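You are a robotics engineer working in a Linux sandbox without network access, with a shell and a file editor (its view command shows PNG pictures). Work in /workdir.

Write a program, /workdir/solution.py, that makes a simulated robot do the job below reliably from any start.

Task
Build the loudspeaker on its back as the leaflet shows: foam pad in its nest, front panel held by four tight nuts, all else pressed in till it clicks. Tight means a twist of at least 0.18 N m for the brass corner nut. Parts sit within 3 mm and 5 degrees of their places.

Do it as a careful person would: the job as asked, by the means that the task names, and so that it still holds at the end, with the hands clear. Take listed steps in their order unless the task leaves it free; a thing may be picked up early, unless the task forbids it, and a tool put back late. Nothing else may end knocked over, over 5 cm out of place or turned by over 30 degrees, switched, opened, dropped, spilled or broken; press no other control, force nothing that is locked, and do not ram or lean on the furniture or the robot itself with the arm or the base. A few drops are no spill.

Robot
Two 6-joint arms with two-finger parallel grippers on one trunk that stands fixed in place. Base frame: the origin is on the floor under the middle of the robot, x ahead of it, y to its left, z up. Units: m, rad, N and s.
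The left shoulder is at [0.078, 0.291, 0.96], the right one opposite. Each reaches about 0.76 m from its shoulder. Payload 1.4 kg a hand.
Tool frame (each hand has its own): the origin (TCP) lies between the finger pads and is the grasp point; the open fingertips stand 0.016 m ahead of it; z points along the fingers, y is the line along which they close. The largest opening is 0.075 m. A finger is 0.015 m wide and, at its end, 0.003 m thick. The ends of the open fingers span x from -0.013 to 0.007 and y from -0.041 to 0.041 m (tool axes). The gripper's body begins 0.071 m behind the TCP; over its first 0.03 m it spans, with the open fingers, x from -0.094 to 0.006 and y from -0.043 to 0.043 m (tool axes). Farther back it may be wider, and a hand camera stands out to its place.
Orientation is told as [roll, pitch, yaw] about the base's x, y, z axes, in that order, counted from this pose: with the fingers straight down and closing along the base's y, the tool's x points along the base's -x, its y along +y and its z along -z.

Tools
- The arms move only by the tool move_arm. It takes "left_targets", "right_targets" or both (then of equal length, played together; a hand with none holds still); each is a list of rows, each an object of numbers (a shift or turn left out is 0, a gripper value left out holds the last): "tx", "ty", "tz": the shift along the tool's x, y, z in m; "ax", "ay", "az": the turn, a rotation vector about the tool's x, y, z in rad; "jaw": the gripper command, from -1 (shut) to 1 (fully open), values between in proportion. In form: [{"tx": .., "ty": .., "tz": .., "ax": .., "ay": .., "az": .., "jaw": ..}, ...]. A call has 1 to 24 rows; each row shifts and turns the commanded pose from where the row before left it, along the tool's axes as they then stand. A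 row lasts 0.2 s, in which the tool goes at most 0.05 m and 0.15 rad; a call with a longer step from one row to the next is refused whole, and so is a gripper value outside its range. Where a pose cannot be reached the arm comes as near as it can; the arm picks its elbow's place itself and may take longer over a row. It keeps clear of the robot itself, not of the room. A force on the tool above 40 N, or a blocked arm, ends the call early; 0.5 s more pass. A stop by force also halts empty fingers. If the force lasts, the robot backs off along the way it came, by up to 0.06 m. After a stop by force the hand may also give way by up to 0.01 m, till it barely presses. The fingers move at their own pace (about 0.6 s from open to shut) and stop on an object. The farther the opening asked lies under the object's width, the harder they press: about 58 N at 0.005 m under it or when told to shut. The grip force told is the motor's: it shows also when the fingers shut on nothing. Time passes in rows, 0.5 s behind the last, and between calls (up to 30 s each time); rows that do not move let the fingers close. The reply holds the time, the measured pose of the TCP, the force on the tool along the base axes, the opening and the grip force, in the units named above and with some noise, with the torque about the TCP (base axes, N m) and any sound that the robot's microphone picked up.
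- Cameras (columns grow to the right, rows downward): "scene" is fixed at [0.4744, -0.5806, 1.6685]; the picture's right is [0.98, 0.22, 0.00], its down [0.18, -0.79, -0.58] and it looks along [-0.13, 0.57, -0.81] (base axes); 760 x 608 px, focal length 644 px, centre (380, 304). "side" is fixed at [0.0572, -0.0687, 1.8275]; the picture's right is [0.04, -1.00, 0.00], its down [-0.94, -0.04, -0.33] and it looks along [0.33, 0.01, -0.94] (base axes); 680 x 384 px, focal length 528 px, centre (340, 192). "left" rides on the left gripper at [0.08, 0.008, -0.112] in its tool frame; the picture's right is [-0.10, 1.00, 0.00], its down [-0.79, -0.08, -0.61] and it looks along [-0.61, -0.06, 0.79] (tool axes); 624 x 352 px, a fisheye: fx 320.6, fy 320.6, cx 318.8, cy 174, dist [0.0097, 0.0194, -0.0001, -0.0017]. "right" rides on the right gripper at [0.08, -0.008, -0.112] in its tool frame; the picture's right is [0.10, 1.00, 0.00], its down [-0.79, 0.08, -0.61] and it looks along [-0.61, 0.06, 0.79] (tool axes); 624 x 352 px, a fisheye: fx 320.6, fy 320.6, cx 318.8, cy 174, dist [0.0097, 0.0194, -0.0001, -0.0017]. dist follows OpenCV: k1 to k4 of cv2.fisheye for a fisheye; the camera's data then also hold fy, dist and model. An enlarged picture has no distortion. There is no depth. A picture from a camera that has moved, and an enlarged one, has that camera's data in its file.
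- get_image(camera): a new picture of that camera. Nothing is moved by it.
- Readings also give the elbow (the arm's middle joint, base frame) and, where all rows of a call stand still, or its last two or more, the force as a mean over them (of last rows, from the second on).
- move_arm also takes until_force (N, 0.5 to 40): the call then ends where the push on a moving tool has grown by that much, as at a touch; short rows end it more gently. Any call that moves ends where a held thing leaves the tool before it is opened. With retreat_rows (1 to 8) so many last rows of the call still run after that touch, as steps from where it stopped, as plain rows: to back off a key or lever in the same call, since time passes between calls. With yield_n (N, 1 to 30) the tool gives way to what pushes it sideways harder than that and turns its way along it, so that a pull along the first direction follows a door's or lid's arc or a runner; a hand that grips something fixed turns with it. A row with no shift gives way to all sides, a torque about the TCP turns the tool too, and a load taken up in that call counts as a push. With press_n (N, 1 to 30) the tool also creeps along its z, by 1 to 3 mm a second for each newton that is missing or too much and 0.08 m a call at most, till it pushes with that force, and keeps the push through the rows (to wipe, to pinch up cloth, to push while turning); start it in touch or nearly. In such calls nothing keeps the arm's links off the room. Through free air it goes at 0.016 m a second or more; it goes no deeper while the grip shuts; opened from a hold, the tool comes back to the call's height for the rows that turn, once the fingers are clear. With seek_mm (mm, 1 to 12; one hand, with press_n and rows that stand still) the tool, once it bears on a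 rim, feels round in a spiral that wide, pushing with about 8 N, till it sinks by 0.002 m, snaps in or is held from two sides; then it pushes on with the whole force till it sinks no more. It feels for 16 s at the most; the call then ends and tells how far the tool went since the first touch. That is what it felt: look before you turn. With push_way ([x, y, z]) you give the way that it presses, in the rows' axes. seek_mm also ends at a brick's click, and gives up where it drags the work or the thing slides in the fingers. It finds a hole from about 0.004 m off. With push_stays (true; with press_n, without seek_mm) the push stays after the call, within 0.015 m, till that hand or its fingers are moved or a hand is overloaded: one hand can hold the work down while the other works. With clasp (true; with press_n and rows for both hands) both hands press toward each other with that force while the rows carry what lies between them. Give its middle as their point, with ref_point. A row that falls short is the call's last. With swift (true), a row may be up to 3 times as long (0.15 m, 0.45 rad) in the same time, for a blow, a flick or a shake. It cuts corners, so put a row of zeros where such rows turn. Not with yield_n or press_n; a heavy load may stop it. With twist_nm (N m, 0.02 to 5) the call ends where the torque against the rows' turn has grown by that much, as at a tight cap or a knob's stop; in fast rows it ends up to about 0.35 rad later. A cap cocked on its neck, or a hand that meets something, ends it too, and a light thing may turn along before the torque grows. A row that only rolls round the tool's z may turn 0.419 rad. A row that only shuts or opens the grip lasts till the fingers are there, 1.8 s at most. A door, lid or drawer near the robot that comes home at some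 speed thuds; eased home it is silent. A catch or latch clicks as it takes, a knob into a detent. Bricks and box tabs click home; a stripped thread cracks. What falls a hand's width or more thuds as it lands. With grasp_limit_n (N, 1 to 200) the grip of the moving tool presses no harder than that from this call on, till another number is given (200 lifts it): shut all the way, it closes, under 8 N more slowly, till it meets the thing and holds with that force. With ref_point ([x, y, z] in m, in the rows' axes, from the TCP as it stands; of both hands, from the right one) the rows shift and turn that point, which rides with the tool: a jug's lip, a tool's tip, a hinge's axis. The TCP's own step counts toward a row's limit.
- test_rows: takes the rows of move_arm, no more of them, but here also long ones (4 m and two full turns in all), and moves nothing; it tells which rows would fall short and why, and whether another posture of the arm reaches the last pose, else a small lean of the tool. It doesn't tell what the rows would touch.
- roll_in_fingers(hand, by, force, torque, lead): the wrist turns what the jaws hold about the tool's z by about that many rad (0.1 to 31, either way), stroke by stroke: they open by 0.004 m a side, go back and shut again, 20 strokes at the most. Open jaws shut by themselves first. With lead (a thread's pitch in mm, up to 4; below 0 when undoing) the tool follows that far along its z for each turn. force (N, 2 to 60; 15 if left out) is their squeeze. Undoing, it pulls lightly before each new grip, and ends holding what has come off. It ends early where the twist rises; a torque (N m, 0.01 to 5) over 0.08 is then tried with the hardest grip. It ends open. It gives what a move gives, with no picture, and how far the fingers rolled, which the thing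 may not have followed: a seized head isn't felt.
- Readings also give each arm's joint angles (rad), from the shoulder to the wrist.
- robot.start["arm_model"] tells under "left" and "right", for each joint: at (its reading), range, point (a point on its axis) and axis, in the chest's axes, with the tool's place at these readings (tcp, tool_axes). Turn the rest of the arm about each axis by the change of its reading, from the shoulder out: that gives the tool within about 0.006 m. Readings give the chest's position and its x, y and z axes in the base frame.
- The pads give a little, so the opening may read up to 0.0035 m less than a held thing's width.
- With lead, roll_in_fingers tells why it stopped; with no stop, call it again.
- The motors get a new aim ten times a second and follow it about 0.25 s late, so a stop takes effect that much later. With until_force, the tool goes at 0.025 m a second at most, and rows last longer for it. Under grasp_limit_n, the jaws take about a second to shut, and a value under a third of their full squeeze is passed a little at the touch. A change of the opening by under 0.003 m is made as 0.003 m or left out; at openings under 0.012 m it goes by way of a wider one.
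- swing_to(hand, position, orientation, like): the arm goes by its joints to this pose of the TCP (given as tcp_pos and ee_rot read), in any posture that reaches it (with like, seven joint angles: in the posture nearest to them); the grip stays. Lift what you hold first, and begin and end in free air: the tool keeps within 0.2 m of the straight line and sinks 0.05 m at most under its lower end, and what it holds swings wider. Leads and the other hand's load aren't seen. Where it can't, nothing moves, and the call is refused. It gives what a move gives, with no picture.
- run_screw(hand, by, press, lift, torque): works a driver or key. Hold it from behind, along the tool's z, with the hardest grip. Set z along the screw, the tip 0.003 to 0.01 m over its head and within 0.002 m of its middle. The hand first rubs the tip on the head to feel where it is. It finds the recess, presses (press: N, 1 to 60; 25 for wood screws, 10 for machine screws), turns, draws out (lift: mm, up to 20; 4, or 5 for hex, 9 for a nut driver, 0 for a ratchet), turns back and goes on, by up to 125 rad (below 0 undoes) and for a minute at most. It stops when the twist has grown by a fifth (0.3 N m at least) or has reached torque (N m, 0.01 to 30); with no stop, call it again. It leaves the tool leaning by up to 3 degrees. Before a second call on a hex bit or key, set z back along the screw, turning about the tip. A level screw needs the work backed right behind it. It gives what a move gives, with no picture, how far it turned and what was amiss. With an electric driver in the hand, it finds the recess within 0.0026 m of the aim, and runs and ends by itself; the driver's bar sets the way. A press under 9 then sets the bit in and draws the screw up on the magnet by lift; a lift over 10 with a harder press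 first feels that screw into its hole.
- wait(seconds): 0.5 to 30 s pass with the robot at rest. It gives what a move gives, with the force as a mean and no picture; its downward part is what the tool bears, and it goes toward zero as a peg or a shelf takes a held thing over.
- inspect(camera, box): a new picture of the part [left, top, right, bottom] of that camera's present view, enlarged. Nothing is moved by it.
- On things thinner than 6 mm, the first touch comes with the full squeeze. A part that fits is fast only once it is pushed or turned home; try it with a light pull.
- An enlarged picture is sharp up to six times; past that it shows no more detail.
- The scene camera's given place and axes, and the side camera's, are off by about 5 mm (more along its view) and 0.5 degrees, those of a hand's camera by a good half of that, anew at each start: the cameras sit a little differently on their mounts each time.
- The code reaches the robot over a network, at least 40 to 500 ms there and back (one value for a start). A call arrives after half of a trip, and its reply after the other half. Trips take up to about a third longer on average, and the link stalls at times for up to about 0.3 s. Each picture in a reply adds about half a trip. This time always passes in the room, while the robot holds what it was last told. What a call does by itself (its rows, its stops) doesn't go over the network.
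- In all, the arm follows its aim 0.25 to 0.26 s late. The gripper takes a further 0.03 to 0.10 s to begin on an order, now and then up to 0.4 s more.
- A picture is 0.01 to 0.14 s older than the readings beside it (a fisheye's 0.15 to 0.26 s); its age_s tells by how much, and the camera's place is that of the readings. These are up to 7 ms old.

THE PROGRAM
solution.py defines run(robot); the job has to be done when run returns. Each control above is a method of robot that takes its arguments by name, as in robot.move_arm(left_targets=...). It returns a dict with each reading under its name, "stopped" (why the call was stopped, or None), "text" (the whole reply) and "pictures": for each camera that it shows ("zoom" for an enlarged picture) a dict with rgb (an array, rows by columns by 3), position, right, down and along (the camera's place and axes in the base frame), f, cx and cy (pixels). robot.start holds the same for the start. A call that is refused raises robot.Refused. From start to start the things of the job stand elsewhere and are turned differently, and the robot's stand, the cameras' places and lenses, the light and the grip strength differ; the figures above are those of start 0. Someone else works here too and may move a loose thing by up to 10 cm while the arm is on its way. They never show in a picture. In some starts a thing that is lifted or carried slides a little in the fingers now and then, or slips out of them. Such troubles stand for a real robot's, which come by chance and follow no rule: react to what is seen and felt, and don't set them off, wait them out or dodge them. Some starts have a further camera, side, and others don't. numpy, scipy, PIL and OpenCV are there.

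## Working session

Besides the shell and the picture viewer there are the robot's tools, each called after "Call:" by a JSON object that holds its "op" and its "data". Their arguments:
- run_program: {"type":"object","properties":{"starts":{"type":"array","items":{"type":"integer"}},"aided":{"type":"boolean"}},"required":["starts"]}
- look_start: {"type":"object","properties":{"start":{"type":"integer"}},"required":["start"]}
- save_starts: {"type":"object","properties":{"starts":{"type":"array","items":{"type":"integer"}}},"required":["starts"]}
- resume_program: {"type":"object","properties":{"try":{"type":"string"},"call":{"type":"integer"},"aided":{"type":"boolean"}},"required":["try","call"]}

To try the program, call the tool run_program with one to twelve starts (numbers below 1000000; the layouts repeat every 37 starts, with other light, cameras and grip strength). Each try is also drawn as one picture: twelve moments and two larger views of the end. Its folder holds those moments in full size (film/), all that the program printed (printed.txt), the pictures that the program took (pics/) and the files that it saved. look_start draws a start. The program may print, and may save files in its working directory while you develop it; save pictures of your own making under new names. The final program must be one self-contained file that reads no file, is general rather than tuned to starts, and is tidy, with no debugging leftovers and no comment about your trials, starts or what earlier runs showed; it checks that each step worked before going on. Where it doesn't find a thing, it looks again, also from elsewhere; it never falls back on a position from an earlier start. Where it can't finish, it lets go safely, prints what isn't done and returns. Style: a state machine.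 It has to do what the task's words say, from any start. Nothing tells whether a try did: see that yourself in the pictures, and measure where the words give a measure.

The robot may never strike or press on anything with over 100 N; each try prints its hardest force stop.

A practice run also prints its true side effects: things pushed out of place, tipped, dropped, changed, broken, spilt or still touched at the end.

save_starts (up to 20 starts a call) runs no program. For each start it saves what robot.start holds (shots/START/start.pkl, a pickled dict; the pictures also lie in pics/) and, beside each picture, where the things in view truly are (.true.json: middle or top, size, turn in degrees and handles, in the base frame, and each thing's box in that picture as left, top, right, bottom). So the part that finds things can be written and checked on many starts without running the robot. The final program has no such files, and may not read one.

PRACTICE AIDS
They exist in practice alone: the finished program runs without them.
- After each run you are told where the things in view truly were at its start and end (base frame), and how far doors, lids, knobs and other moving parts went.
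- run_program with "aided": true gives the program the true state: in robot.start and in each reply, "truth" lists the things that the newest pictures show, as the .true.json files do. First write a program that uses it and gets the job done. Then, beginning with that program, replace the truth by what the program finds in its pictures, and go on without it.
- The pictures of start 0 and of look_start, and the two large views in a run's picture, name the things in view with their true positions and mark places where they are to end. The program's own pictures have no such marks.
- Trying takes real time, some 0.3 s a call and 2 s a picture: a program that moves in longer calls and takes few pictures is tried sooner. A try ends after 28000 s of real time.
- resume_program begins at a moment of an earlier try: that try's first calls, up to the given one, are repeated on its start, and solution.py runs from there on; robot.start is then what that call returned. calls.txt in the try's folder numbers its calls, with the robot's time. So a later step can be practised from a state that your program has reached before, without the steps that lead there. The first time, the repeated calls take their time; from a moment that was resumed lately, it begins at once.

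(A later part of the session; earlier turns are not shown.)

View /workdir/runs/002_start0/pics/001_zoom.png

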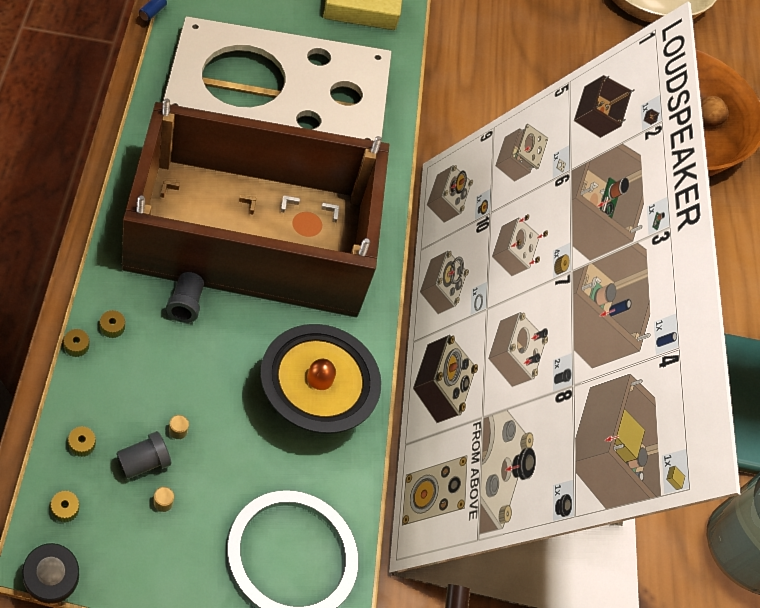

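View /workdir/runs/002_start0/pics/006_zoom.png

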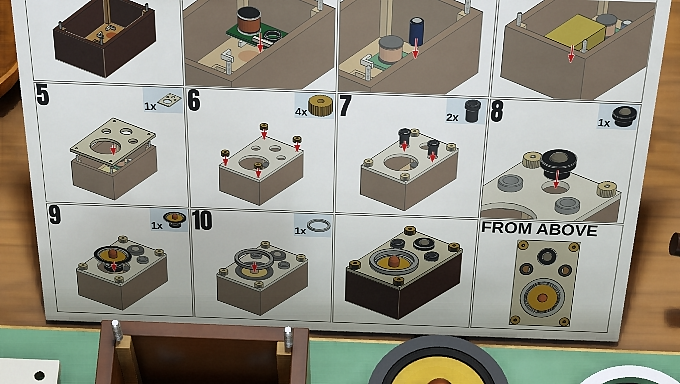

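View /workdir/runs/002_start0/pics/009_zoom.png

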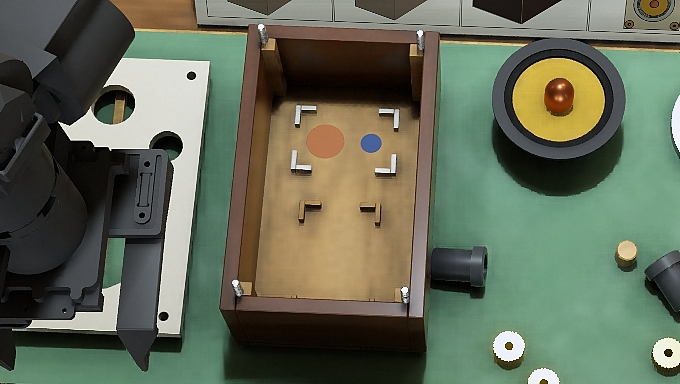

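View /workdir/runs/002_start0/pics/011_zoom.png

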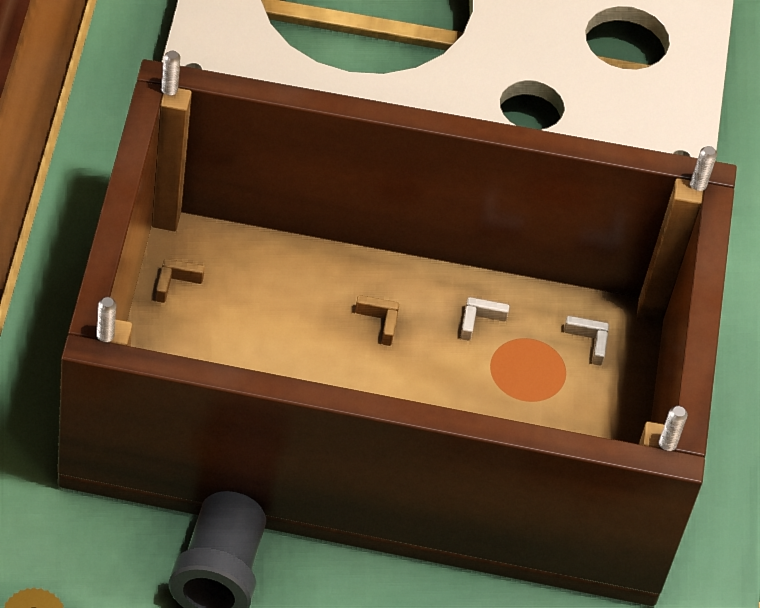

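View /workdir/runs/002_start0/pics/002_zoom.png

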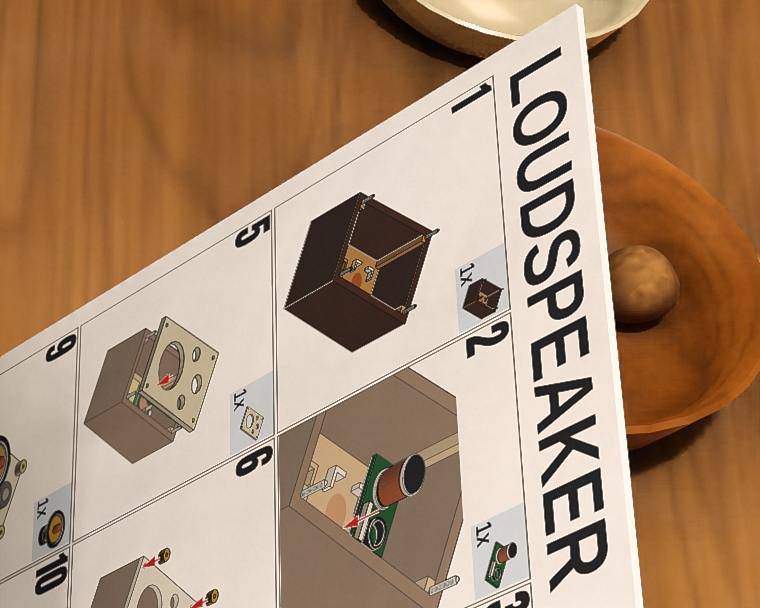

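View /workdir/runs/002_start0/pics/004_zoom.png

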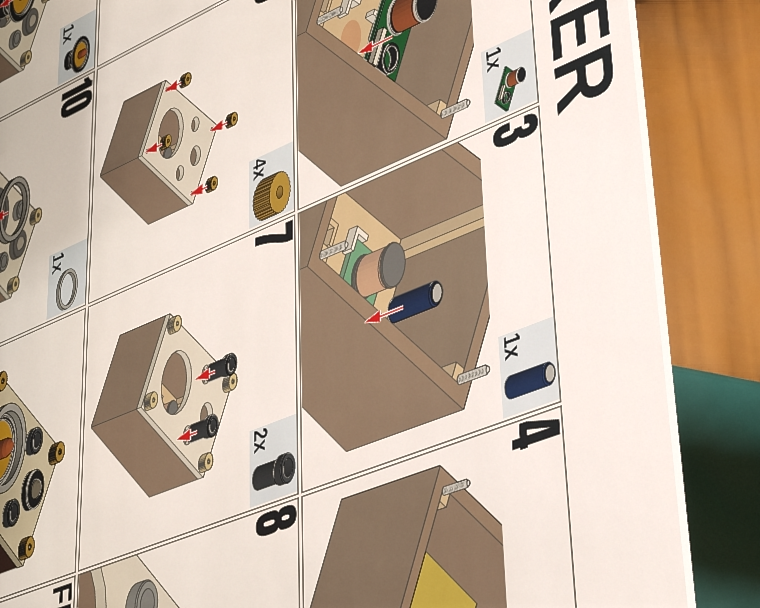

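View /workdir/runs/002_start0/pics/015_zoom.png

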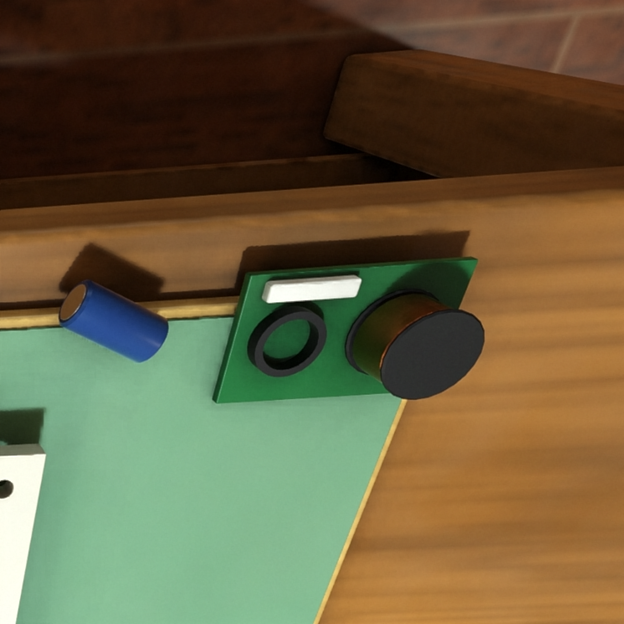

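View /workdir/runs/002_start0/pics/013_zoom.png

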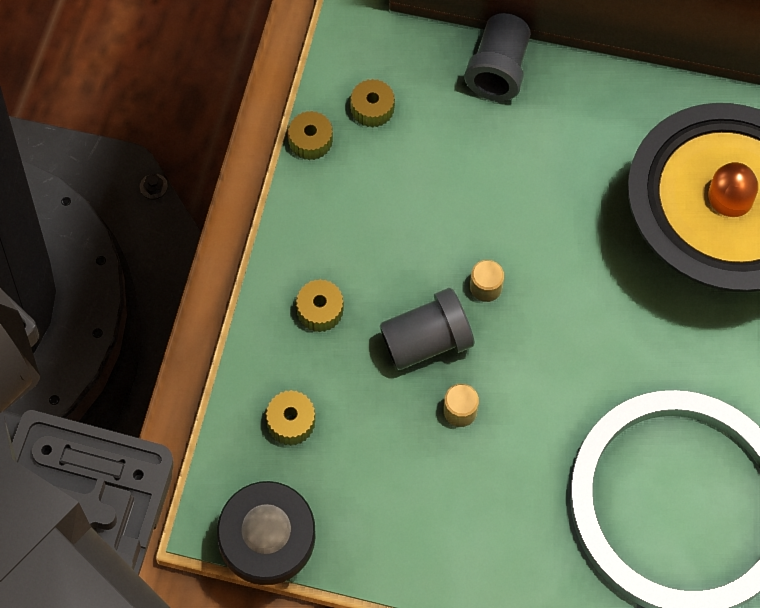

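View /workdir/runs/002_start0/film.png

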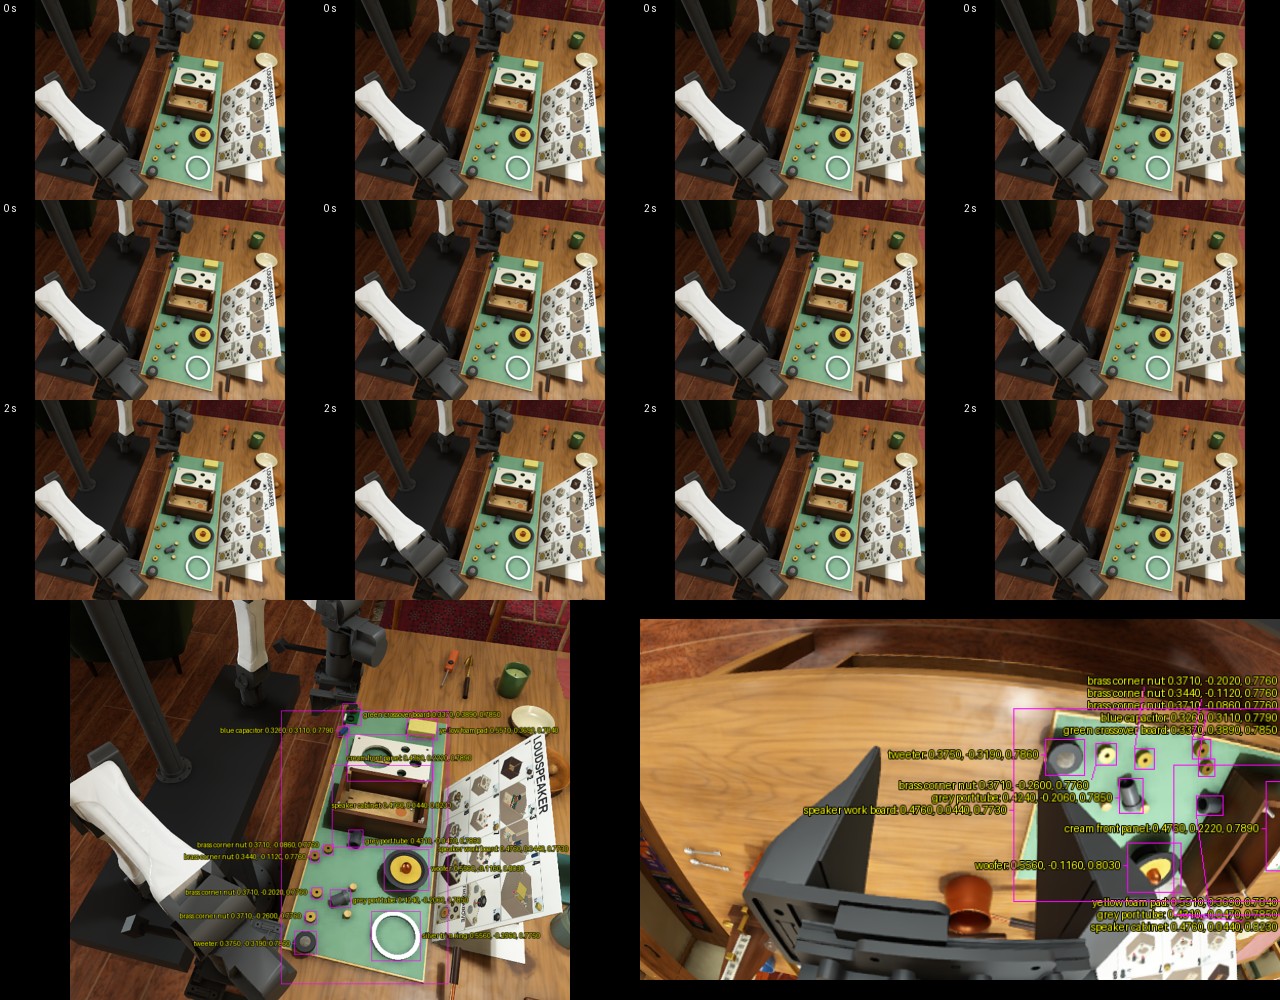

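```bash
cd /workdir; cat > tools_sum.py <<'EOF'
import json,pickle,glob,numpy as np
for s in range(20):
    st=pickle.load(open(f'shots/{s}/start.pkl','rb'))
    things={}
    allt=[]
    for f in glob.glob(f'shots/{s}/pics/*.true.json'):
        for t in json.load(open(f))['things']:
            k=(t['name'],tuple(t['centre']))
            things[k]=t
    print('== start',s,list(st['pictures']), 'scene',np.round(st['pictures']['scene']['position'],2), 'f',st['pictures']['scene']['f'],st['pictures']['scene']['rgb'].shape, 'chest',st['chest position'], 'L',st['left_tcp_pos'],'R',st['right_tcp_pos'])
    b=[t for t in things.values() if t['name']=='speaker work board'][0]
    print('  board',b['centre'],b['yaw'],b['size'])
    a=np.radians(b['yaw']+90)
    R=np.array([[np.cos(a),np.sin(a)],[-np.sin(a),np.cos(a)]])
    out=[]
    for t in sorted(things.values(),key=lambda t:t['name']):
        if t is b: continue
        p=R@(np.array(t['centre'][:2])-b['centre'][:2])
        out.append(f"{t['name'].split()[-1]}({p[0]*1000:.0f},{p[1]*1000:.0f},y{(t['yaw']-b['yaw']+180)%360-180:.0f},t{t['tilt']})")
    print('  ',' '.join(out))
EOF
python3 tools_sum.py
```

```text
== start 0 ['scene', 'right', 'left', 'side'] scene [ 0.47 -0.58  1.67] f 644.5 (608, 760, 3) chest [-0.0001, 0.0001, 0.9597] L [0.2887, 0.1661, 1.0132] R [0.2746, -0.4472, 1.0089]
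  board [0.476, 0.044, 0.773] -90.0 [0.76, 0.3, 0.026]
   capacitor(-150,267,y102,t90) nut(-105,-130,y0,t0) nut(-132,-156,y-80,t0) nut(-105,-246,y0,t0) nut(-105,-304,y0,t0) panel(0,178,y0,t0) board(-139,345,y0,t0) tube(-52,-250,y-55,t84) tube(-45,-91,y176,t84) ring(80,-300,y0,t0) cabinet(0,0,y0,t0) tweeter(-101,-363,y-34,t0) woofer(80,-160,y0,t0) pad(75,325,y0,t0)
== start 1 ['scene', 'right', 'left', 'side'] scene [-0.11  0.19  2.14] f 835.2 (608, 760, 3) chest [0.0, 0.0001, 0.96] L [0.2729, 0.0385, 1.015] R [0.316, -0.2361, 1.0118]
  board [0.476, -0.006, 0.773] -90.0 [0.76, 0.3, 0.026]
   capacitor(-144,22,y62,t90) nut(-129,-99,y-24,t0) nut(-134,-164,y125,t0) nut(-132,-244,y-103,t0) nut(-105,-304,y0,t0) panel(0,178,y0,t0) board(-140,339,y-135,t0) tube(-36,-318,y-36,t86) tube(-63,-224,y-107,t86) ring(80,-300,y0,t0) cabinet(0,0,y0,t0) tweeter(-67,-131,y85,t0) woofer(80,-160,y0,t0) pad(75,325,y0,t0)
== start 2 ['scene', 'right', 'left', 'side'] scene [0.6  0.08 1.84] f 703.3 (608, 760, 3) chest [0.0001, 0.0, 0.96] L [0.2919, 0.1593, 1.0127] R [0.2995, -0.1444, 1.0117]
  board [0.476, 0.044, 0.773] -90.0 [0.76, 0.3, 0.026]
   capacitor(-26,372,y69,t90) nut(-105,-130,y0,t0) nut(-105,-188,y0,t0) nut(-105,-246,y0,t0) nut(-105,-304,y0,t0) panel(0,178,y0,t0) board(-148,331,y-147,t0) tube(-78,-373,y80,t91) tube(-24,-368,y-27,t83) ring(80,-300,y0,t0) cabinet(0,0,y0,t0) tweeter(-65,-155,y-73,t0) woofer(80,-160,y0,t0) pad(57,314,y-157,t0)
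== start 3 ['scene', 'right', 'left', 'side'] scene [0.06 0.06 1.87] f 745.3 (608, 760, 3) chest [0.0001, -0.0002, 0.96] L [0.2682, 0.0557, 1.0139] R [0.3203, -0.231, 1.0123]
  board [0.376, -0.006, 0.773] -90.0 [0.76, 0.3, 0.026]
   capacitor(-141,196,y-6,t90) nut(-103,-106,y95,t0) nut(-102,-171,y-119,t0) nut(-105,-246,y0,t0) nut(-105,-304,y0,t0) panel(0,178,y0,t0) board(-25,371,y-35,t0) tube(-56,-353,y118,t84) tube(-80,-224,y-104,t84) leaflet(256,-89,y-1,t0) ring(80,-300,y0,t0) cabinet(0,0,y0,t0) tweeter(-38,-106,y-132,t0) woofer(80,-160,y0,t0) pad(75,325,y0,t0)
== start 4 ['scene', 'right', 'left', 'side'] scene [-0.02  0.11  1.88] f 811.0 (608, 760, 3) chest [-0.0, 0.0001, 0.9598] L [0.2561, 0.1021, 1.0128] R [0.2592, -0.0866, 1.012]
  board [0.326, 0.044, 0.773] -90.0 [0.76, 0.3, 0.026]
   capacitor(-137,77,y153,t90) nut(-105,-130,y0,t0) nut(-105,-188,y0,t0) nut(-105,-246,y0,t0) nut(-105,-304,y0,t0) panel(0,178,y0,t0) board(-101,385,y-149,t0) tube(-14,-150,y-3,t84) tube(-79,-104,y-96,t84) leaflet(252,-94,y0,t0) ring(80,-300,y0,t0) cabinet(0,0,y0,t0) tweeter(-43,-331,y-98,t0) woofer(80,-160,y0,t0) pad(75,325,y0,t0)
== start 5 ['scene', 'right', 'left', 'side'] scene [ 0.12 -0.47  1.68] f 664.7 (608, 760, 3) chest [-0.0, -0.0001, 0.96] L [0.3005, 0.1468, 1.0125] R [0.2935, -0.1564, 1.0123]
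  board [0.426, 0.044, 0.773] -90.0 [0.76, 0.3, 0.026]
   capacitor(-100,303,y51,t90) nut(-105,-130,y0,t0) nut(-105,-188,y0,t0) nut(-105,-246,y0,t0) nut(-105,-304,y0,t0) panel(0,178,y0,t0) board(-87,371,y-53,t0) tube(-40,-107,y-146,t84) tube(-139,-365,y27,t84) leaflet(254,-89,y0,t0) ring(80,-300,y0,t0) cabinet(0,0,y0,t0) tweeter(-56,-321,y139,t0) woofer(80,-160,y0,t0) pad(68,346,y98,t0)
== start 6 ['scene', 'right', 'left', 'side'] scene [ 0.75 -0.33  2.13] f 835.2 (608, 760, 3) chest [0.0, -0.0, 0.96] L [0.2756, 0.4462, 1.0106] R [0.2914, -0.1583, 1.0121]
  board [0.476, -0.006, 0.773] -90.0 [0.76, 0.3, 0.026]
   capacitor(183,365,y59,t90) nut(-105,-130,y0,t0) nut(-116,-189,y36,t0) nut(-105,-246,y0,t0) nut(-105,-273,y-30,t0) panel(0,178,y0,t0) board(-119,324,y3,t0) tube(-147,80,y173,t84) tube(-38,-359,y26,t84) ring(80,-300,y0,t0) cabinet(0,0,y0,t0) tweeter(-47,-175,y-23,t0) woofer(80,-160,y0,t0) pad(75,325,y0,t0)
== start 7 ['scene', 'right', 'left', 'side'] scene [ 0.69 -0.03  1.82] f 730.7 (608, 760, 3) chest [0.0002, -0.0001, 0.9601] L [0.2804, 0.0301, 1.0137] R [0.2934, -0.2634, 1.0112]
  board [0.426, -0.106, 0.773] -90.0 [0.76, 0.3, 0.026]
   capacitor(-29,327,y-102,t90) nut(-105,-130,y0,t0) nut(-105,-188,y0,t0) nut(-105,-246,y0,t0) nut(-105,-304,y0,t0) panel(0,178,y0,t0) board(-118,372,y-131,t0) tube(88,-374,y71,t84) tube(-31,-355,y93,t84) leaflet(262,-79,y1,t0) ring(80,-300,y0,t0) cabinet(0,0,y0,t0) tweeter(-28,-140,y0,t0) woofer(80,-160,y0,t0) pad(69,358,y-115,t0)
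== start 8 ['scene', 'right', 'left', 'side'] scene [0.55 0.2  1.83] f 672.0 (608, 760, 3) chest [0.0, 0.0001, 0.9602] L [0.3176, 0.2362, 1.0124] R [0.2599, -0.0728, 1.0125]
  board [0.426, 0.094, 0.773] -90.0 [0.76, 0.3, 0.026]
   capacitor(-28,365,y17,t90) nut(-105,-130,y0,t0) nut(-105,-188,y0,t0) nut(-105,-246,y0,t0) nut(-134,-305,y-45,t0) panel(0,178,y0,t0) board(-122,334,y-112,t0) tube(-33,-337,y-1,t84) tube(-71,-169,y-174,t84) ring(80,-300,y0,t0) cabinet(0,0,y0,t0) tweeter(35,-378,y101,t0) woofer(80,-160,y0,t0) pad(75,325,y0,t0)
== start 9 ['scene', 'right', 'left', 'side'] scene [0.02 0.76 1.45] f 693.2 (608, 760, 3) chest [0.0001, -0.0001, 0.9601] L [0.2484, 0.1056, 1.0144] R [0.3039, -0.1476, 1.0177]
  board [0.476, 0.044, 0.773] -90.0 [0.76, 0.3, 0.026]
   capacitor(-51,368,y48,t90) nut(-105,-130,y0,t0) nut(-105,-188,y0,t0) nut(-105,-246,y0,t0) nut(-105,-304,y0,t0) panel(0,178,y0,t0) board(-148,361,y-35,t0) tube(-72,-188,y-27,t84) tube(104,-367,y87,t84) ring(80,-300,y0,t0) cabinet(0,0,y0,t0) tweeter(-110,-349,y-145,t0) woofer(80,-160,y0,t0) pad(75,325,y0,t0)
== start 10 ['scene', 'right', 'left', 'side'] scene [ 0.49 -0.2   2.21] f 779.0 (608, 760, 3) chest [-0.0001, 0.0, 0.96] L [0.2664, 0.0684, 1.0138] R [0.3091, -0.2459, 1.0116]
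  board [0.476, -0.056, 0.773] -90.0 [0.76, 0.3, 0.026]
   capacitor(-148,267,y57,t90) nut(-105,-105,y-106,t0) nut(-105,-188,y0,t0) nut(-105,-246,y0,t0) nut(-105,-304,y0,t0) panel(0,178,y0,t0) board(-140,357,y168,t0) tube(-28,-215,y0,t0) tube(19,-392,y12,t106) ring(80,-300,y0,t0) cabinet(0,0,y0,t0) tweeter(-146,51,y-1,t0) woofer(80,-160,y0,t0) pad(75,325,y0,t0)
== start 11 ['scene', 'right', 'left', 'side'] scene [1.15 0.18 1.51] f 710.0 (608, 760, 3) chest [-0.0001, 0.0001, 0.96] L [0.2557, 0.0894, 1.0135] R [0.26, -0.4666, 1.0092]
  board [0.526, 0.044, 0.773] -90.0 [0.76, 0.3, 0.026]
   capacitor(-150,101,y11,t90) nut(-105,-130,y0,t0) nut(-105,-188,y0,t0) nut(-105,-246,y0,t0) nut(-105,-304,y0,t0) panel(0,178,y0,t0) board(-147,381,y-178,t0) tube(-143,-364,y-72,t86) tube(-78,-208,y-66,t85) ring(80,-300,y0,t0) cabinet(0,0,y0,t0) tweeter(-55,-115,y20,t0) woofer(80,-160,y0,t0) pad(75,325,y0,t0)
== start 12 ['scene', 'right', 'left', 'side'] scene [ 1.01 -0.17  1.64] f 701.7 (608, 760, 3) chest [0.0002, 0.0001, 0.9599] L [0.2626, 0.4616, 1.0095] R [0.2922, -0.1565, 1.0125]
  board [0.526, 0.044, 0.773] -90.0 [0.76, 0.3, 0.026]
   capacitor(-30,369,y71,t90) nut(-105,-130,y0,t0) nut(-105,-188,y0,t0) nut(-105,-246,y0,t0) nut(-132,-295,y83,t0) panel(0,178,y0,t0) board(-82,378,y-156,t0) tube(-27,-315,y87,t84) tube(-42,-415,y-82,t86) ring(80,-300,y0,t0) cabinet(0,0,y0,t0) tweeter(-57,-109,y23,t0) woofer(80,-160,y0,t0) pad(75,325,y0,t0)
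== start 13 ['scene', 'right', 'left', 'side'] scene [ 0.64 -0.07  1.83] f 691.6 (608, 760, 3) chest [-0.0001, 0.0002, 0.96] L [0.2657, 0.0665, 1.0139] R [0.2792, -0.1816, 1.0118]
  board [0.426, -0.006, 0.773] -90.0 [0.76, 0.3, 0.026]
   capacitor(62,374,y-93,t90) nut(-121,-96,y122,t0) nut(-105,-188,y0,t0) nut(-105,-246,y0,t0) nut(-105,-304,y0,t0) panel(0,178,y0,t0) board(-149,337,y-135,t0) tube(82,-393,y0,t106) tube(-8,-410,y-39,t86) leaflet(252,-94,y0,t0) ring(80,-300,y0,t0) cabinet(0,0,y0,t0) tweeter(-144,-392,y63,t42) woofer(80,-160,y0,t0) pad(75,325,y0,t0)
== start 14 ['scene', 'right', 'left', 'side'] scene [ 0.8  -0.51  1.5 ] f 687.2 (608, 760, 3) chest [-0.0001, 0.0, 0.9601] L [0.3023, 0.1435, 1.012] R [0.2615, -0.0689, 1.0124]
  board [0.376, 0.044, 0.773] -90.0 [0.76, 0.3, 0.026]
   capacitor(-144,201,y38,t90) nut(-105,-130,y0,t0) nut(-138,-176,y48,t0) nut(-138,-227,y-14,t0) nut(-105,-304,y0,t0) panel(0,178,y0,t0) board(-143,379,y-8,t21) tube(-8,-440,y-178,t86) tube(-39,-189,y0,t86) leaflet(252,-94,y0,t0) ring(80,-300,y0,t0) cabinet(0,0,y0,t0) tweeter(-100,-401,y-165,t0) woofer(80,-160,y0,t0) pad(51,355,y119,t0)
== start 15 ['scene', 'right', 'left', 'side'] scene [0.85 0.27 1.6 ] f 710.2 (608, 760, 3) chest [-0.0001, -0.0, 0.9599] L [0.2627, 0.0794, 1.0137] R [0.3124, -0.2423, 1.0119]
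  board [0.376, -0.006, 0.773] -90.0 [0.76, 0.3, 0.026]
   capacitor(-40,293,y-64,t90) nut(-105,-130,y0,t0) nut(-105,-188,y0,t0) nut(-105,-246,y0,t0) nut(-108,-301,y-95,t0) panel(0,178,y0,t0) board(-155,360,y111,t23) tube(-48,-300,y-53,t86) tube(-73,-387,y21,t110) leaflet(264,-92,y1,t0) ring(80,-300,y0,t0) cabinet(0,0,y0,t0) tweeter(-28,-140,y0,t0) woofer(80,-160,y0,t0) pad(75,325,y0,t0)
== start 16 ['scene', 'right', 'left', 'side'] scene [0.64 0.1  1.83] f 703.7 (608, 760, 3) chest [-0.0, 0.0, 0.9598] L [0.2588, 0.4645, 1.0104] R [0.2489, -0.105, 1.0121]
  board [0.426, 0.044, 0.773] -90.0 [0.76, 0.3, 0.026]Traceback (most recent call last):
  File "/workdir/tools_sum.py", line 19, in <module>
    out.append(f"{t['name'].split()[-1]}({p[0]*1000:.0f},{p[1]*1000:.0f},y{(t['yaw']-b['yaw']+180)%360-180:.0f},t{t['tilt']})")
                                                                            ~^^^^^^^
KeyError: 'yaw'
```

```bash
cd /workdir; mkdir -p view; python3 -c "
from PIL import Image
ims=[Image.open(f'shots/{s}/pics/000_scene.png') for s in range(1,13)]
W,H=500,400
M=Image.new('RGB',(W*4,H*3))
for i,im in enumerate(ims):
    im=im.copy(); im.thumbnail((W,H)); M.paste(im,((i%4)*W,(i//4)*H))
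M.save('view/m.png')
"
```

```text
(no output)
```

View /workdir/view/m.png

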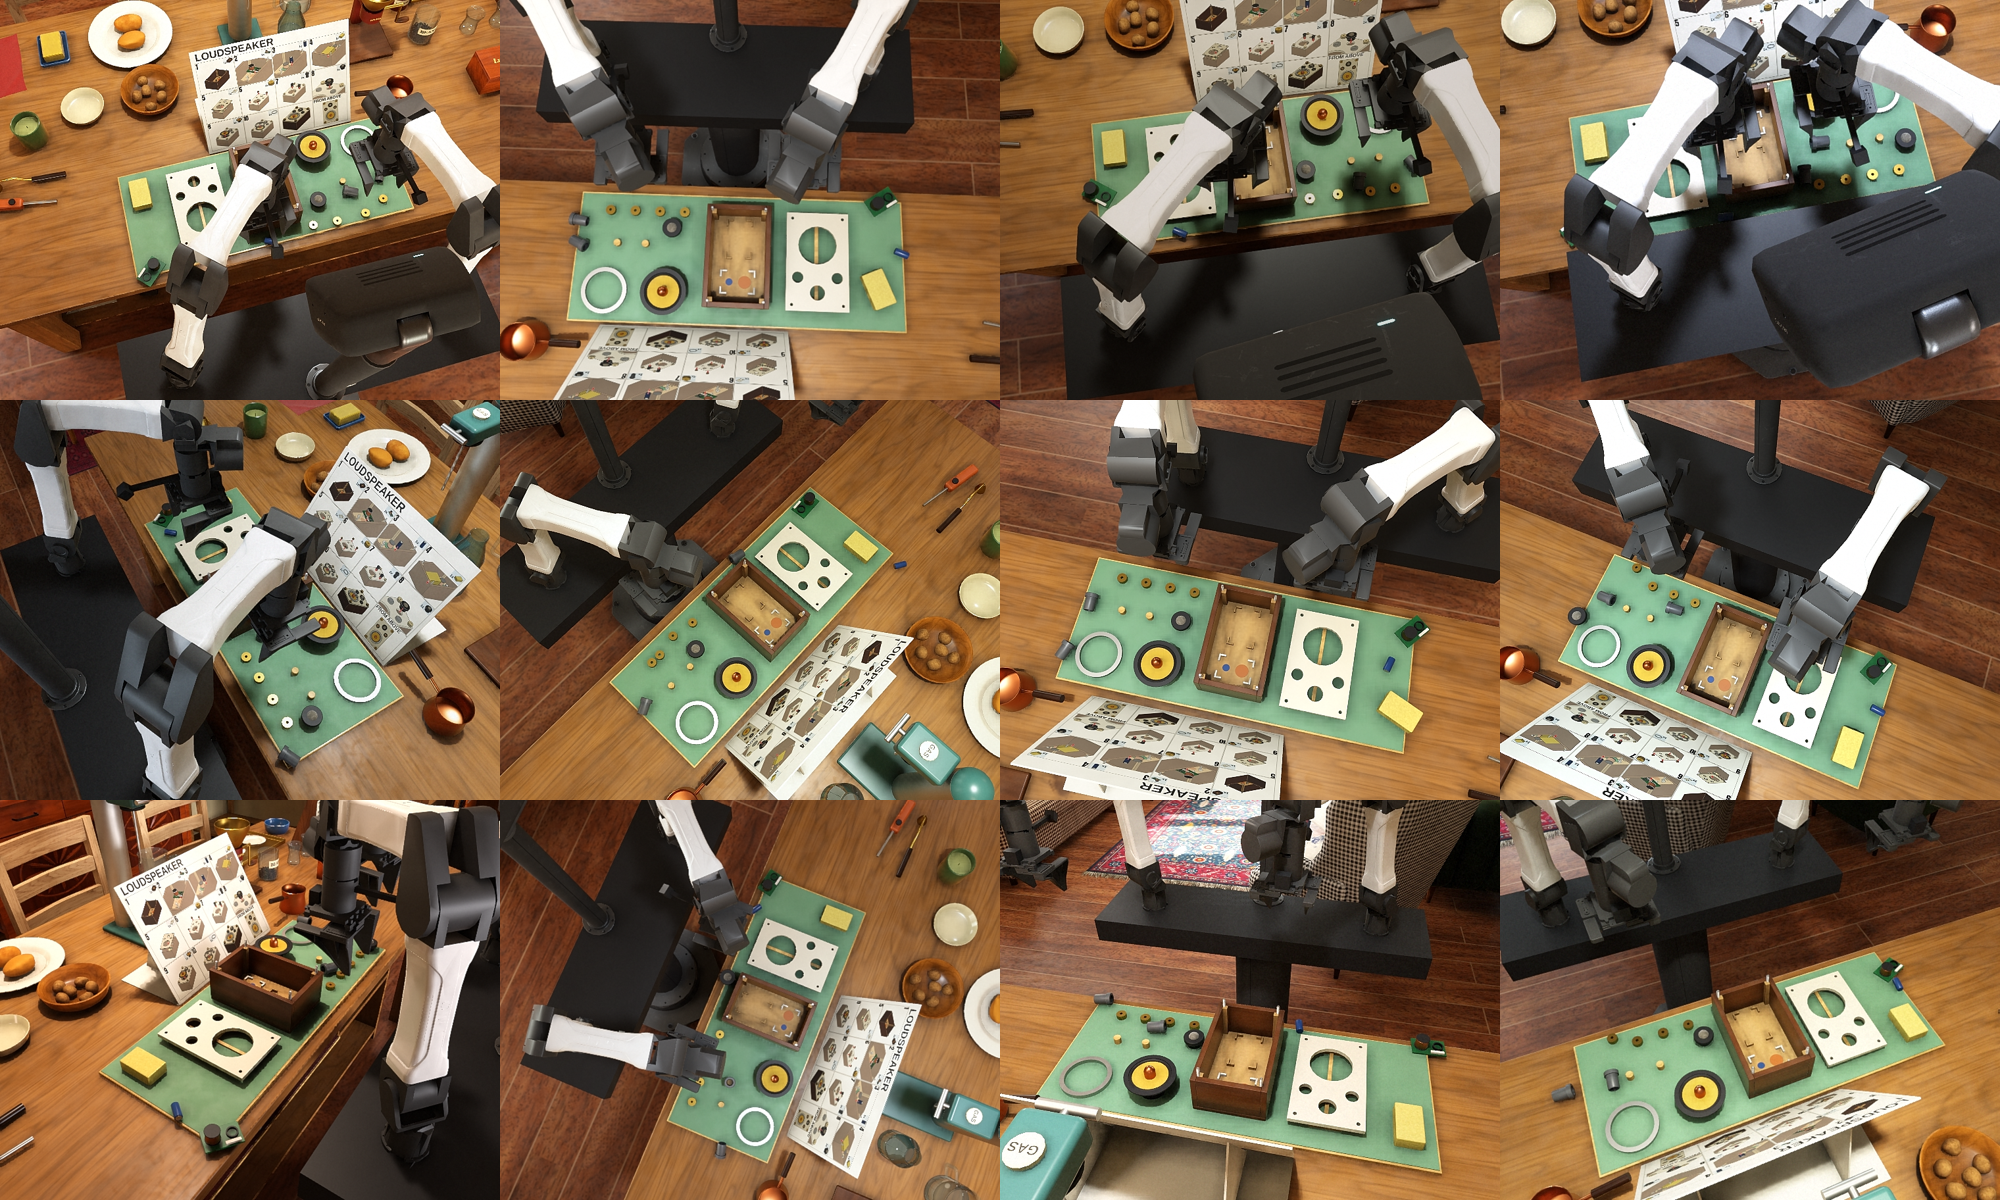

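```bash
cd /workdir; sed -i "s/for s in range(20)/import sys\nfor s in map(int,sys.argv[1:])/; s/        if t is b: continue/        if t is b: continue\n        if 'yaw' not in t: print('   ??',t); continue/" tools_sum.py; python3 tools_sum.py 16 17 18 19; python3 - <<'EOF'
import json,glob
seen=set()
for f in sorted(glob.glob('shots/*/pics/*.true.json')):
    for t in json.load(open(f))['things']:
        k=(t['name'],tuple(t.get('size',[])),tuple(sorted(t.keys())))
        if k not in seen:
            seen.add(k); print(f,t)
EOF
```

```text
== start 16 ['scene', 'right', 'left', 'side'] scene [0.64 0.1  1.83] f 703.7 (608, 760, 3) chest [-0.0, 0.0, 0.9598] L [0.2588, 0.4645, 1.0104] R [0.2489, -0.105, 1.0121]
  board [0.426, 0.044, 0.773] -90.0 [0.76, 0.3, 0.026]
   ?? {'name': 'lighter trigger', 'centre': [0.566, 0.705, 0.788], 'handles': [[0.566, 0.705, 0.791]], 'moves': 'slides', 'axis': [0.0, 0.0, -1.0], 'now': -0.0, 'shut_open': [0.0, 0.003]}
   capacitor(76,375,y126,t90) nut(-105,-130,y0,t0) nut(-105,-188,y0,t0) nut(-105,-246,y0,t0) nut(-135,-304,y146,t0) panel(0,178,y0,t0) board(-34,368,y84,t0) tube(-70,-168,y19,t86) tube(-131,-359,y-145,t86) ring(80,-300,y0,t0) cabinet(0,0,y0,t0) tweeter(-65,-306,y-51,t0) woofer(80,-160,y0,t0) pad(75,325,y0,t0)
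== start 17 ['scene', 'right', 'left', 'side'] scene [ 0.83 -0.93  1.72] f 835.2 (608, 760, 3) chest [0.0001, 0.0002, 0.9599] L [0.2614, 0.0701, 1.0138] R [0.2433, -0.4833, 1.0103]
  board [0.476, -0.006, 0.773] -90.0 [0.76, 0.3, 0.026]
   capacitor(-140,244,y52,t90) nut(-105,-130,y0,t0) nut(-105,-188,y0,t0) nut(-111,-228,y171,t0) nut(-105,-304,y0,t0) panel(0,178,y0,t0) board(-35,373,y164,t0) tube(-137,-340,y-47,t84) tube(-42,-315,y131,t84) ring(80,-300,y0,t0) cabinet(0,0,y0,t0) tweeter(-63,-123,y37,t0) woofer(80,-160,y0,t0) pad(75,325,y0,t0)
== start 18 ['scene', 'right', 'left', 'side'] scene [ 0.95 -0.11  1.65] f 717.2 (608, 760, 3) chest [-0.0, -0.0001, 0.9599] L [0.2608, 0.0654, 1.0141] R [0.246, -0.483, 1.012]
  board [0.426, -0.006, 0.773] -90.0 [0.76, 0.3, 0.026]
   capacitor(-70,323,y14,t90) nut(-105,-130,y0,t0) nut(-105,-188,y0,t0) nut(-104,-238,y-132,t0) nut(-105,-304,y0,t0) pot(194,-407,y-180,t0) panel(0,178,y0,t0) board(-135,357,y175,t0) tube(5,-364,y178,t84) tube(53,-376,y-81,t84) ring(80,-300,y0,t0) cabinet(0,0,y0,t0) tweeter(-28,-140,y0,t0) woofer(80,-160,y0,t0) pad(54,355,y45,t0)
== start 19 ['scene', 'right', 'left', 'side'] scene [ 0.1  -0.01  1.87] f 773.5 (608, 760, 3) chest [-0.0, -0.0001, 0.9599] L [0.3056, 0.3018, 1.0079] R [0.3127, -0.315, 1.0112]
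  board [0.376, -0.106, 0.773] -90.0 [0.76, 0.3, 0.026]
   capacitor(30,373,y-22,t90) nut(-105,-130,y0,t0) nut(-105,-188,y0,t0) nut(-107,-221,y-99,t0) nut(-105,-304,y0,t0) panel(0,178,y0,t0) board(-73,372,y-71,t0) tube(53,-401,y44,t69) tube(-13,-300,y19,t86) leaflet(252,-94,y0,t0) ring(80,-300,y0,t0) cabinet(0,0,y0,t0) tweeter(-34,-362,y92,t0) woofer(80,-160,y0,t0) pad(75,325,y0,t0)
shots/0/pics/000_left.true.json {'name': 'yellow foam pad', 'centre': [0.551, 0.369, 0.784], 'size': [0.05, 0.08, 0.026], 'yaw': -90.0, 'tilt': 0, 'foot_top_z': [0.771, 0.797], 'box': [467, 188, 492, 210]}
shots/0/pics/000_left.true.json {'name': 'cream front panel', 'centre': [0.476, 0.222, 0.789], 'size': [0.14, 0.22, 0.009], 'yaw': -90.0, 'tilt': 0, 'foot_top_z': [0.785, 0.794], 'box': [322, 101, 443, 240]}
shots/0/pics/000_left.true.json {'name': 'green crossover board', 'centre': [0.337, 0.389, 0.785], 'size': [0.07, 0.044, 0.028], 'yaw': -90.0, 'tilt': 0, 'foot_top_z': [0.771, 0.799], 'box': [480, 56, 543, 102]}
shots/0/pics/000_left.true.json {'name': 'blue capacitor', 'centre': [0.326, 0.311, 0.779], 'size': [0.016, 0.016, 0.032], 'yaw': 12.0, 'tilt': 90, 'foot_top_z': [0.771, 0.787], 'box': [443, 58, 472, 84]}
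shots/0/pics/000_left.true.json {'name': 'brass corner nut', 'centre': [0.371, -0.086, 0.776], 'size': [0.023, 0.023, 0.011], 'yaw': -90.0, 'tilt': 0, 'foot_top_z': [0.771, 0.782], 'box': [141, 113, 159, 132]}
shots/0/pics/000_left.true.json {'name': 'woofer', 'centre': [0.556, -0.116, 0.803], 'size': [0.1, 0.1, 0.065], 'yaw': -90.0, 'tilt': 0, 'foot_top_z': [0.771, 0.836], 'box': [138, 205, 181, 244]}
shots/0/pics/000_left.true.json {'name': 'silver trim ring', 'centre': [0.556, -0.256, 0.775], 'size': [0.102, 0.102, 0.009], 'yaw': -90.0, 'tilt': 0, 'foot_top_z': [0.771, 0.78], 'box': [90, 194, 139, 239]}
shots/0/pics/000_left.true.json {'name': 'tweeter', 'centre': [0.375, -0.319, 0.786], 'size': [0.044, 0.044, 0.031], 'yaw': -124.0, 'tilt': 0, 'foot_top_z': [0.771, 0.802], 'box': [32, 128, 56, 156]}
shots/0/pics/000_left.true.json {'name': 'grey port tube', 'centre': [0.424, -0.206, 0.785], 'size': [0.03, 0.03, 0.039], 'yaw': -145.0, 'tilt': 84, 'foot_top_z': [0.768, 0.802], 'box': [87, 148, 114, 176]}
shots/0/pics/000_left.true.json {'name': 'grey port tube', 'centre': [0.431, -0.047, 0.785], 'size': [0.03, 0.03, 0.039], 'yaw': 86.0, 'tilt': 84, 'foot_top_z': [0.768, 0.802]}
shots/0/pics/000_left.true.json {'name': 'speaker cabinet', 'centre': [0.476, 0.044, 0.823], 'size': [0.14, 0.22, 0.105], 'yaw': -90.0, 'tilt': 0, 'foot_top_z': [0.771, 0.876], 'box': [161, 105, 309, 280]}
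shots/0/pics/000_left.true.json {'name': 'speaker work board', 'centre': [0.476, 0.044, 0.773], 'size': [0.76, 0.3, 0.026], 'yaw': -90.0, 'tilt': 0, 'foot_top_z': [0.76, 0.786], 'box': [33, 73, 529, 237]}
shots/0/pics/000_right.true.json {'name': 'silver trim ring', 'centre': [0.556, -0.256, 0.775], 'size': [0.102, 0.102, 0.009], 'yaw': -90.0, 'tilt': 0, 'foot_top_z': [0.771, 0.78]}
shots/0/pics/000_side.true.json {'name': 'yellow foam pad', 'centre': [0.551, 0.369, 0.784], 'size': [0.05, 0.08, 0.026], 'yaw': -90.0, 'tilt': 0, 'foot_top_z': [0.771, 0.797]}
shots/1/pics/000_left.true.json {'name': 'woofer', 'centre': [0.556, -0.166, 0.803], 'size': [0.1, 0.1, 0.065], 'yaw': -90.0, 'tilt': 0, 'foot_top_z': [0.771, 0.836]}
shots/10/pics/000_scene.true.json {'name': 'brass corner nut', 'centre': [0.371, -0.244, 0.776], 'size': [0.023, 0.023, 0.011], 'yaw': -90.0, 'tilt': 0, 'foot_top_z': [0.771, 0.782]}
shots/10/pics/000_side.true.json {'name': 'tweeter', 'centre': [0.33, -0.005, 0.786], 'size': [0.044, 0.044, 0.031], 'yaw': -91.0, 'tilt': 0, 'foot_top_z': [0.771, 0.802]}
shots/12/pics/000_side.true.json {'name': 'blue capacitor', 'centre': [0.496, 0.413, 0.779], 'size': [0.016, 0.016, 0.032], 'yaw': -19.0, 'tilt': 90, 'foot_top_z': [0.771, 0.787]}
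shots/13/pics/000_left.true.json {'name': 'loudspeaker leaflet', 'centre': [0.678, -0.1, 0.893], 'size': [0.42, 0.193, 0.265], 'yaw': -90.0, 'tilt': 0, 'foot_top_z': [0.76, 1.025], 'box': [73, 219, 339, 430]}
shots/16/pics/000_left.true.json {'name': 'lighter trigger', 'centre': [0.566, 0.705, 0.788], 'handles': [[0.566, 0.705, 0.791]], 'moves': 'slides', 'axis': [0.0, 0.0, -1.0], 'now': -0.0, 'shut_open': [0.0, 0.003]}
shots/16/pics/000_right.true.json {'name': 'lighter trigger', 'centre': [0.566, 0.705, 0.788], 'handles': [[0.566, 0.705, 0.791]], 'moves': 'slides', 'axis': [0.0, 0.0, -1.0], 'now': -0.0, 'shut_open': [0.0, 0.003], 'box': [624, 238, 631, 245]}
shots/18/pics/000_left.true.json {'name': 'coffee pot', 'centre': [0.62, -0.413, 0.805], 'size': [0.179, 0.085, 0.09], 'yaw': 90.0, 'tilt': 0, 'foot_top_z': [0.76, 0.85], 'handles': [[0.62, -0.36, 0.834]], 'box': [80, 215, 130, 268]}
```

```bash
cd /workdir; cat > solution.py <<'EOF'
import numpy as np, time, os, sys
def run(robot):
    print(os.getcwd(), sys.path, os.listdir('.'), os.path.exists('/workdir/tools_sum.py'), os.cpu_count())
    t=time.time()
    def show(tag,r):
        nonlocal t
        print(tag, 'real %.2f'%(time.time()-t), list(r.keys()), list(r.get('pictures',{}).keys()))
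        print(r['text'])
        t=time.time()
    show('move',robot.move_arm(left_targets=[{'tz':0.03}]))
    show('move',robot.move_arm(left_targets=[{'tx':-0.04},{'tx':-0.04}], right_targets=[{'ty':0.04},{'ty':0.04}]))
    show('wait',robot.wait(seconds=1))
    show('img',robot.get_image(camera='left'))
    show('insp',robot.inspect(camera='left',box=[200,50,440,290]))
    show('test',robot.test_rows(left_targets=[{'tx':-0.4},{'ay':1.0}]))
    show('swing',robot.swing_to(hand='right',position=[0.4,-0.25,0.95],orientation=[0,0,0]))
    show('jaw',robot.move_arm(right_targets=[{'jaw':-1}]))
    show('roll',robot.roll_in_fingers(hand='right',by=1.0))
    try: show('x',robot.move_arm(left_targets=[{'tz':0.01}],pictures=False))
    except Exception as e: print('ERR',e)
EOF
```

```text
(no output)
```

Call:
{"op": "run_program", "data": {"starts": [0]}}

```text
start 0: the program ran to its end; ended at 9 s after 10 calls; force stops 0; side effects: none; picture: runs/003_start0/film.png
truly, at the start (base frame, m): yellow foam pad middle [0.551, 0.369, 0.784], turned -90.0 degrees; cream front panel middle [0.476, 0.222, 0.789], turned -90.0 degrees; green crossover board middle [0.337, 0.389, 0.785], turned -90.0 degrees; blue capacitor middle [0.326, 0.311, 0.779], turned 12.0 degrees; brass corner nut middle [0.371, -0.086, 0.776], turned -90.0 degrees; brass corner nut middle [0.344, -0.112, 0.776], turned -170.0 degrees; brass corner nut middle [0.371, -0.202, 0.776], turned -90.0 degrees; brass corner nut middle [0.371, -0.26, 0.776], turned -90.0 degrees; woofer middle [0.556, -0.116, 0.803], turned -90.0 degrees; silver trim ring middle [0.556, -0.256, 0.775], turned -90.0 degrees; tweeter middle [0.375, -0.319, 0.786], turned -124.0 degrees; grey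 port tube middle [0.424, -0.206, 0.785], turned -145.0 degrees; grey port tube middle [0.431, -0.047, 0.785], turned 86.0 degrees; speaker cabinet middle [0.476, 0.044, 0.823], turned -90.0 degrees; speaker work board middle [0.476, 0.044, 0.773], turned -90.0 degrees
truly, at the end (base frame, m): yellow foam pad middle [0.551, 0.369, 0.784], turned -90.0 degrees; cream front panel middle [0.476, 0.222, 0.789], turned -90.0 degrees; green crossover board middle [0.337, 0.389, 0.785], turned -90.0 degrees; blue capacitor middle [0.326, 0.311, 0.779], turned 12.0 degrees; brass corner nut middle [0.371, -0.086, 0.776], turned -90.0 degrees; brass corner nut middle [0.344, -0.112, 0.776], turned -170.0 degrees; brass corner nut middle [0.371, -0.202, 0.776], turned -90.0 degrees; brass corner nut middle [0.371, -0.26, 0.776], turned -90.0 degrees; woofer middle [0.556, -0.116, 0.803], turned -90.0 degrees; silver trim ring middle [0.556, -0.256, 0.775], turned -90.0 degrees; tweeter middle [0.375, -0.319, 0.786], turned -124.0 degrees; grey port tube middle [0.424, -0.206, 0.785], turned -145.0 degrees; grey port tube middle [0.431, -0.047, 0.785], turned 86.0 degrees; speaker cabinet middle [0.476, 0.044, 0.823], turned -90.0 degrees; speaker work board middle [0.476, 0.044, 0.773], turned -90.0 degrees; coffee pot middle [0.67, -0.363, 0.805], turned 90.0 degrees
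eal 1.67 ['stopped', 'text', 'time', 'left_tcp_pos', 'left_ee_rot', 'left_force', 'left_mean force', 'left_ft_torque', 'left_gripper_width', 'left_grasp_force', 'left_joint angles', 'left_elbow', 'right_tcp_pos', 'right_ee_rot', 'right_force', 'right_mean force', 'right_ft_torque', 'right_gripper_width', 'right_grasp_force', 'right_joint angles', 'right_elbow', 'chest position', 'chest axes', 'fingers rolled', 'strokes', 'pictures'] []
time: 8.1
left_tcp_pos: [0.3659, 0.1614, 0.9812]
left_ee_rot: [-0.015, -0.014, -0.005]
left_force: [-3.0, 0.9, -1.2]
left_mean force: [-2.32, 0.79, -1.17]
left_ft_torque: [-0.03, -0.05, 0.03]
left_gripper_width: 0.0749
left_grasp_force: 0.2
left_joint angles: [0.374, 0.391, 0.0, 1.349, 1.384, 1.562, 0.368]
left_elbow: [0.1721, 0.2558, 1.204]
right_tcp_pos: [0.3944, -0.2501, 0.9484]
right_ee_rot: [-0.005, 0.014, 0.019]
right_force: [-2.2, -0.3, -1.0]
right_mean force: [-2.02, -0.05, -0.62]
right_ft_torque: [0.0, 0.02, 0.0]
right_gripper_width: 0.0
right_grasp_force: 40.2
right_joint angles: [0.134, 0.443, 0.0, 1.408, 1.304, 1.574, 0.115]
right_elbow: [0.192, -0.282, 1.1981]
chest position: [-0.0001, 0.0001, 0.9597]
chest axes: [[1.0, 0.0, 0.0], [0.0, 1.0, 0.0], [0.0, 0.0, 1.0]]
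fingers rolled: 0.0
strokes: 0
stopped: the jaws are shut, and hold nothing
x real 0.55 ['stopped', 'text', 'time', 'left_tcp_pos', 'left_ee_rot', 'left_force', 'left_ft_torque', 'left_gripper_width', 'left_grasp_force', 'left_joint angles', 'left_elbow', 'right_tcp_pos', 'right_ee_rot', 'right_force', 'right_ft_torque', 'right_gripper_width', 'right_grasp_force', 'right_joint angles', 'right_elbow', "left joints allow a turn about the tool's z of", 'chest position', 'chest axes', 'pictures'] []
time: 8.8
left_tcp_pos: [0.3662, 0.161, 0.9797]
left_ee_rot: [-0.016, -0.014, -0.007]
left_force: [-0.3, 0.0, 0.5]
left_ft_torque: [0.0, 0.03, 0.03]
left_gripper_width: 0.0749
left_grasp_force: 0.0
left_joint angles: [0.374, 0.391, 0.0, 1.354, 1.377, 1.562, 0.368]
left_elbow: [0.1721, 0.2558, 1.204]
right_tcp_pos: [0.3944, -0.2501, 0.9484]
right_ee_rot: [-0.005, 0.014, 0.019]
right_force: [-1.9, 0.0, -1.3]
right_ft_torque: [0.02, -0.01, 0.03]
right_gripper_width: 0.0
right_grasp_force: 40.5
right_joint angles: [0.134, 0.443, 0.0, 1.408, 1.304, 1.574, 0.115]
right_elbow: [0.192, -0.282, 1.1981]
left joints allow a turn about the tool's z of: [2.443, -1.745]
chest position: [-0.0001, 0.0001, 0.9597]
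chest axes: [[1.0, 0.0, 0.0], [0.0, 1.0, 0.0], [0.0, 0.0, 1.0]]
```

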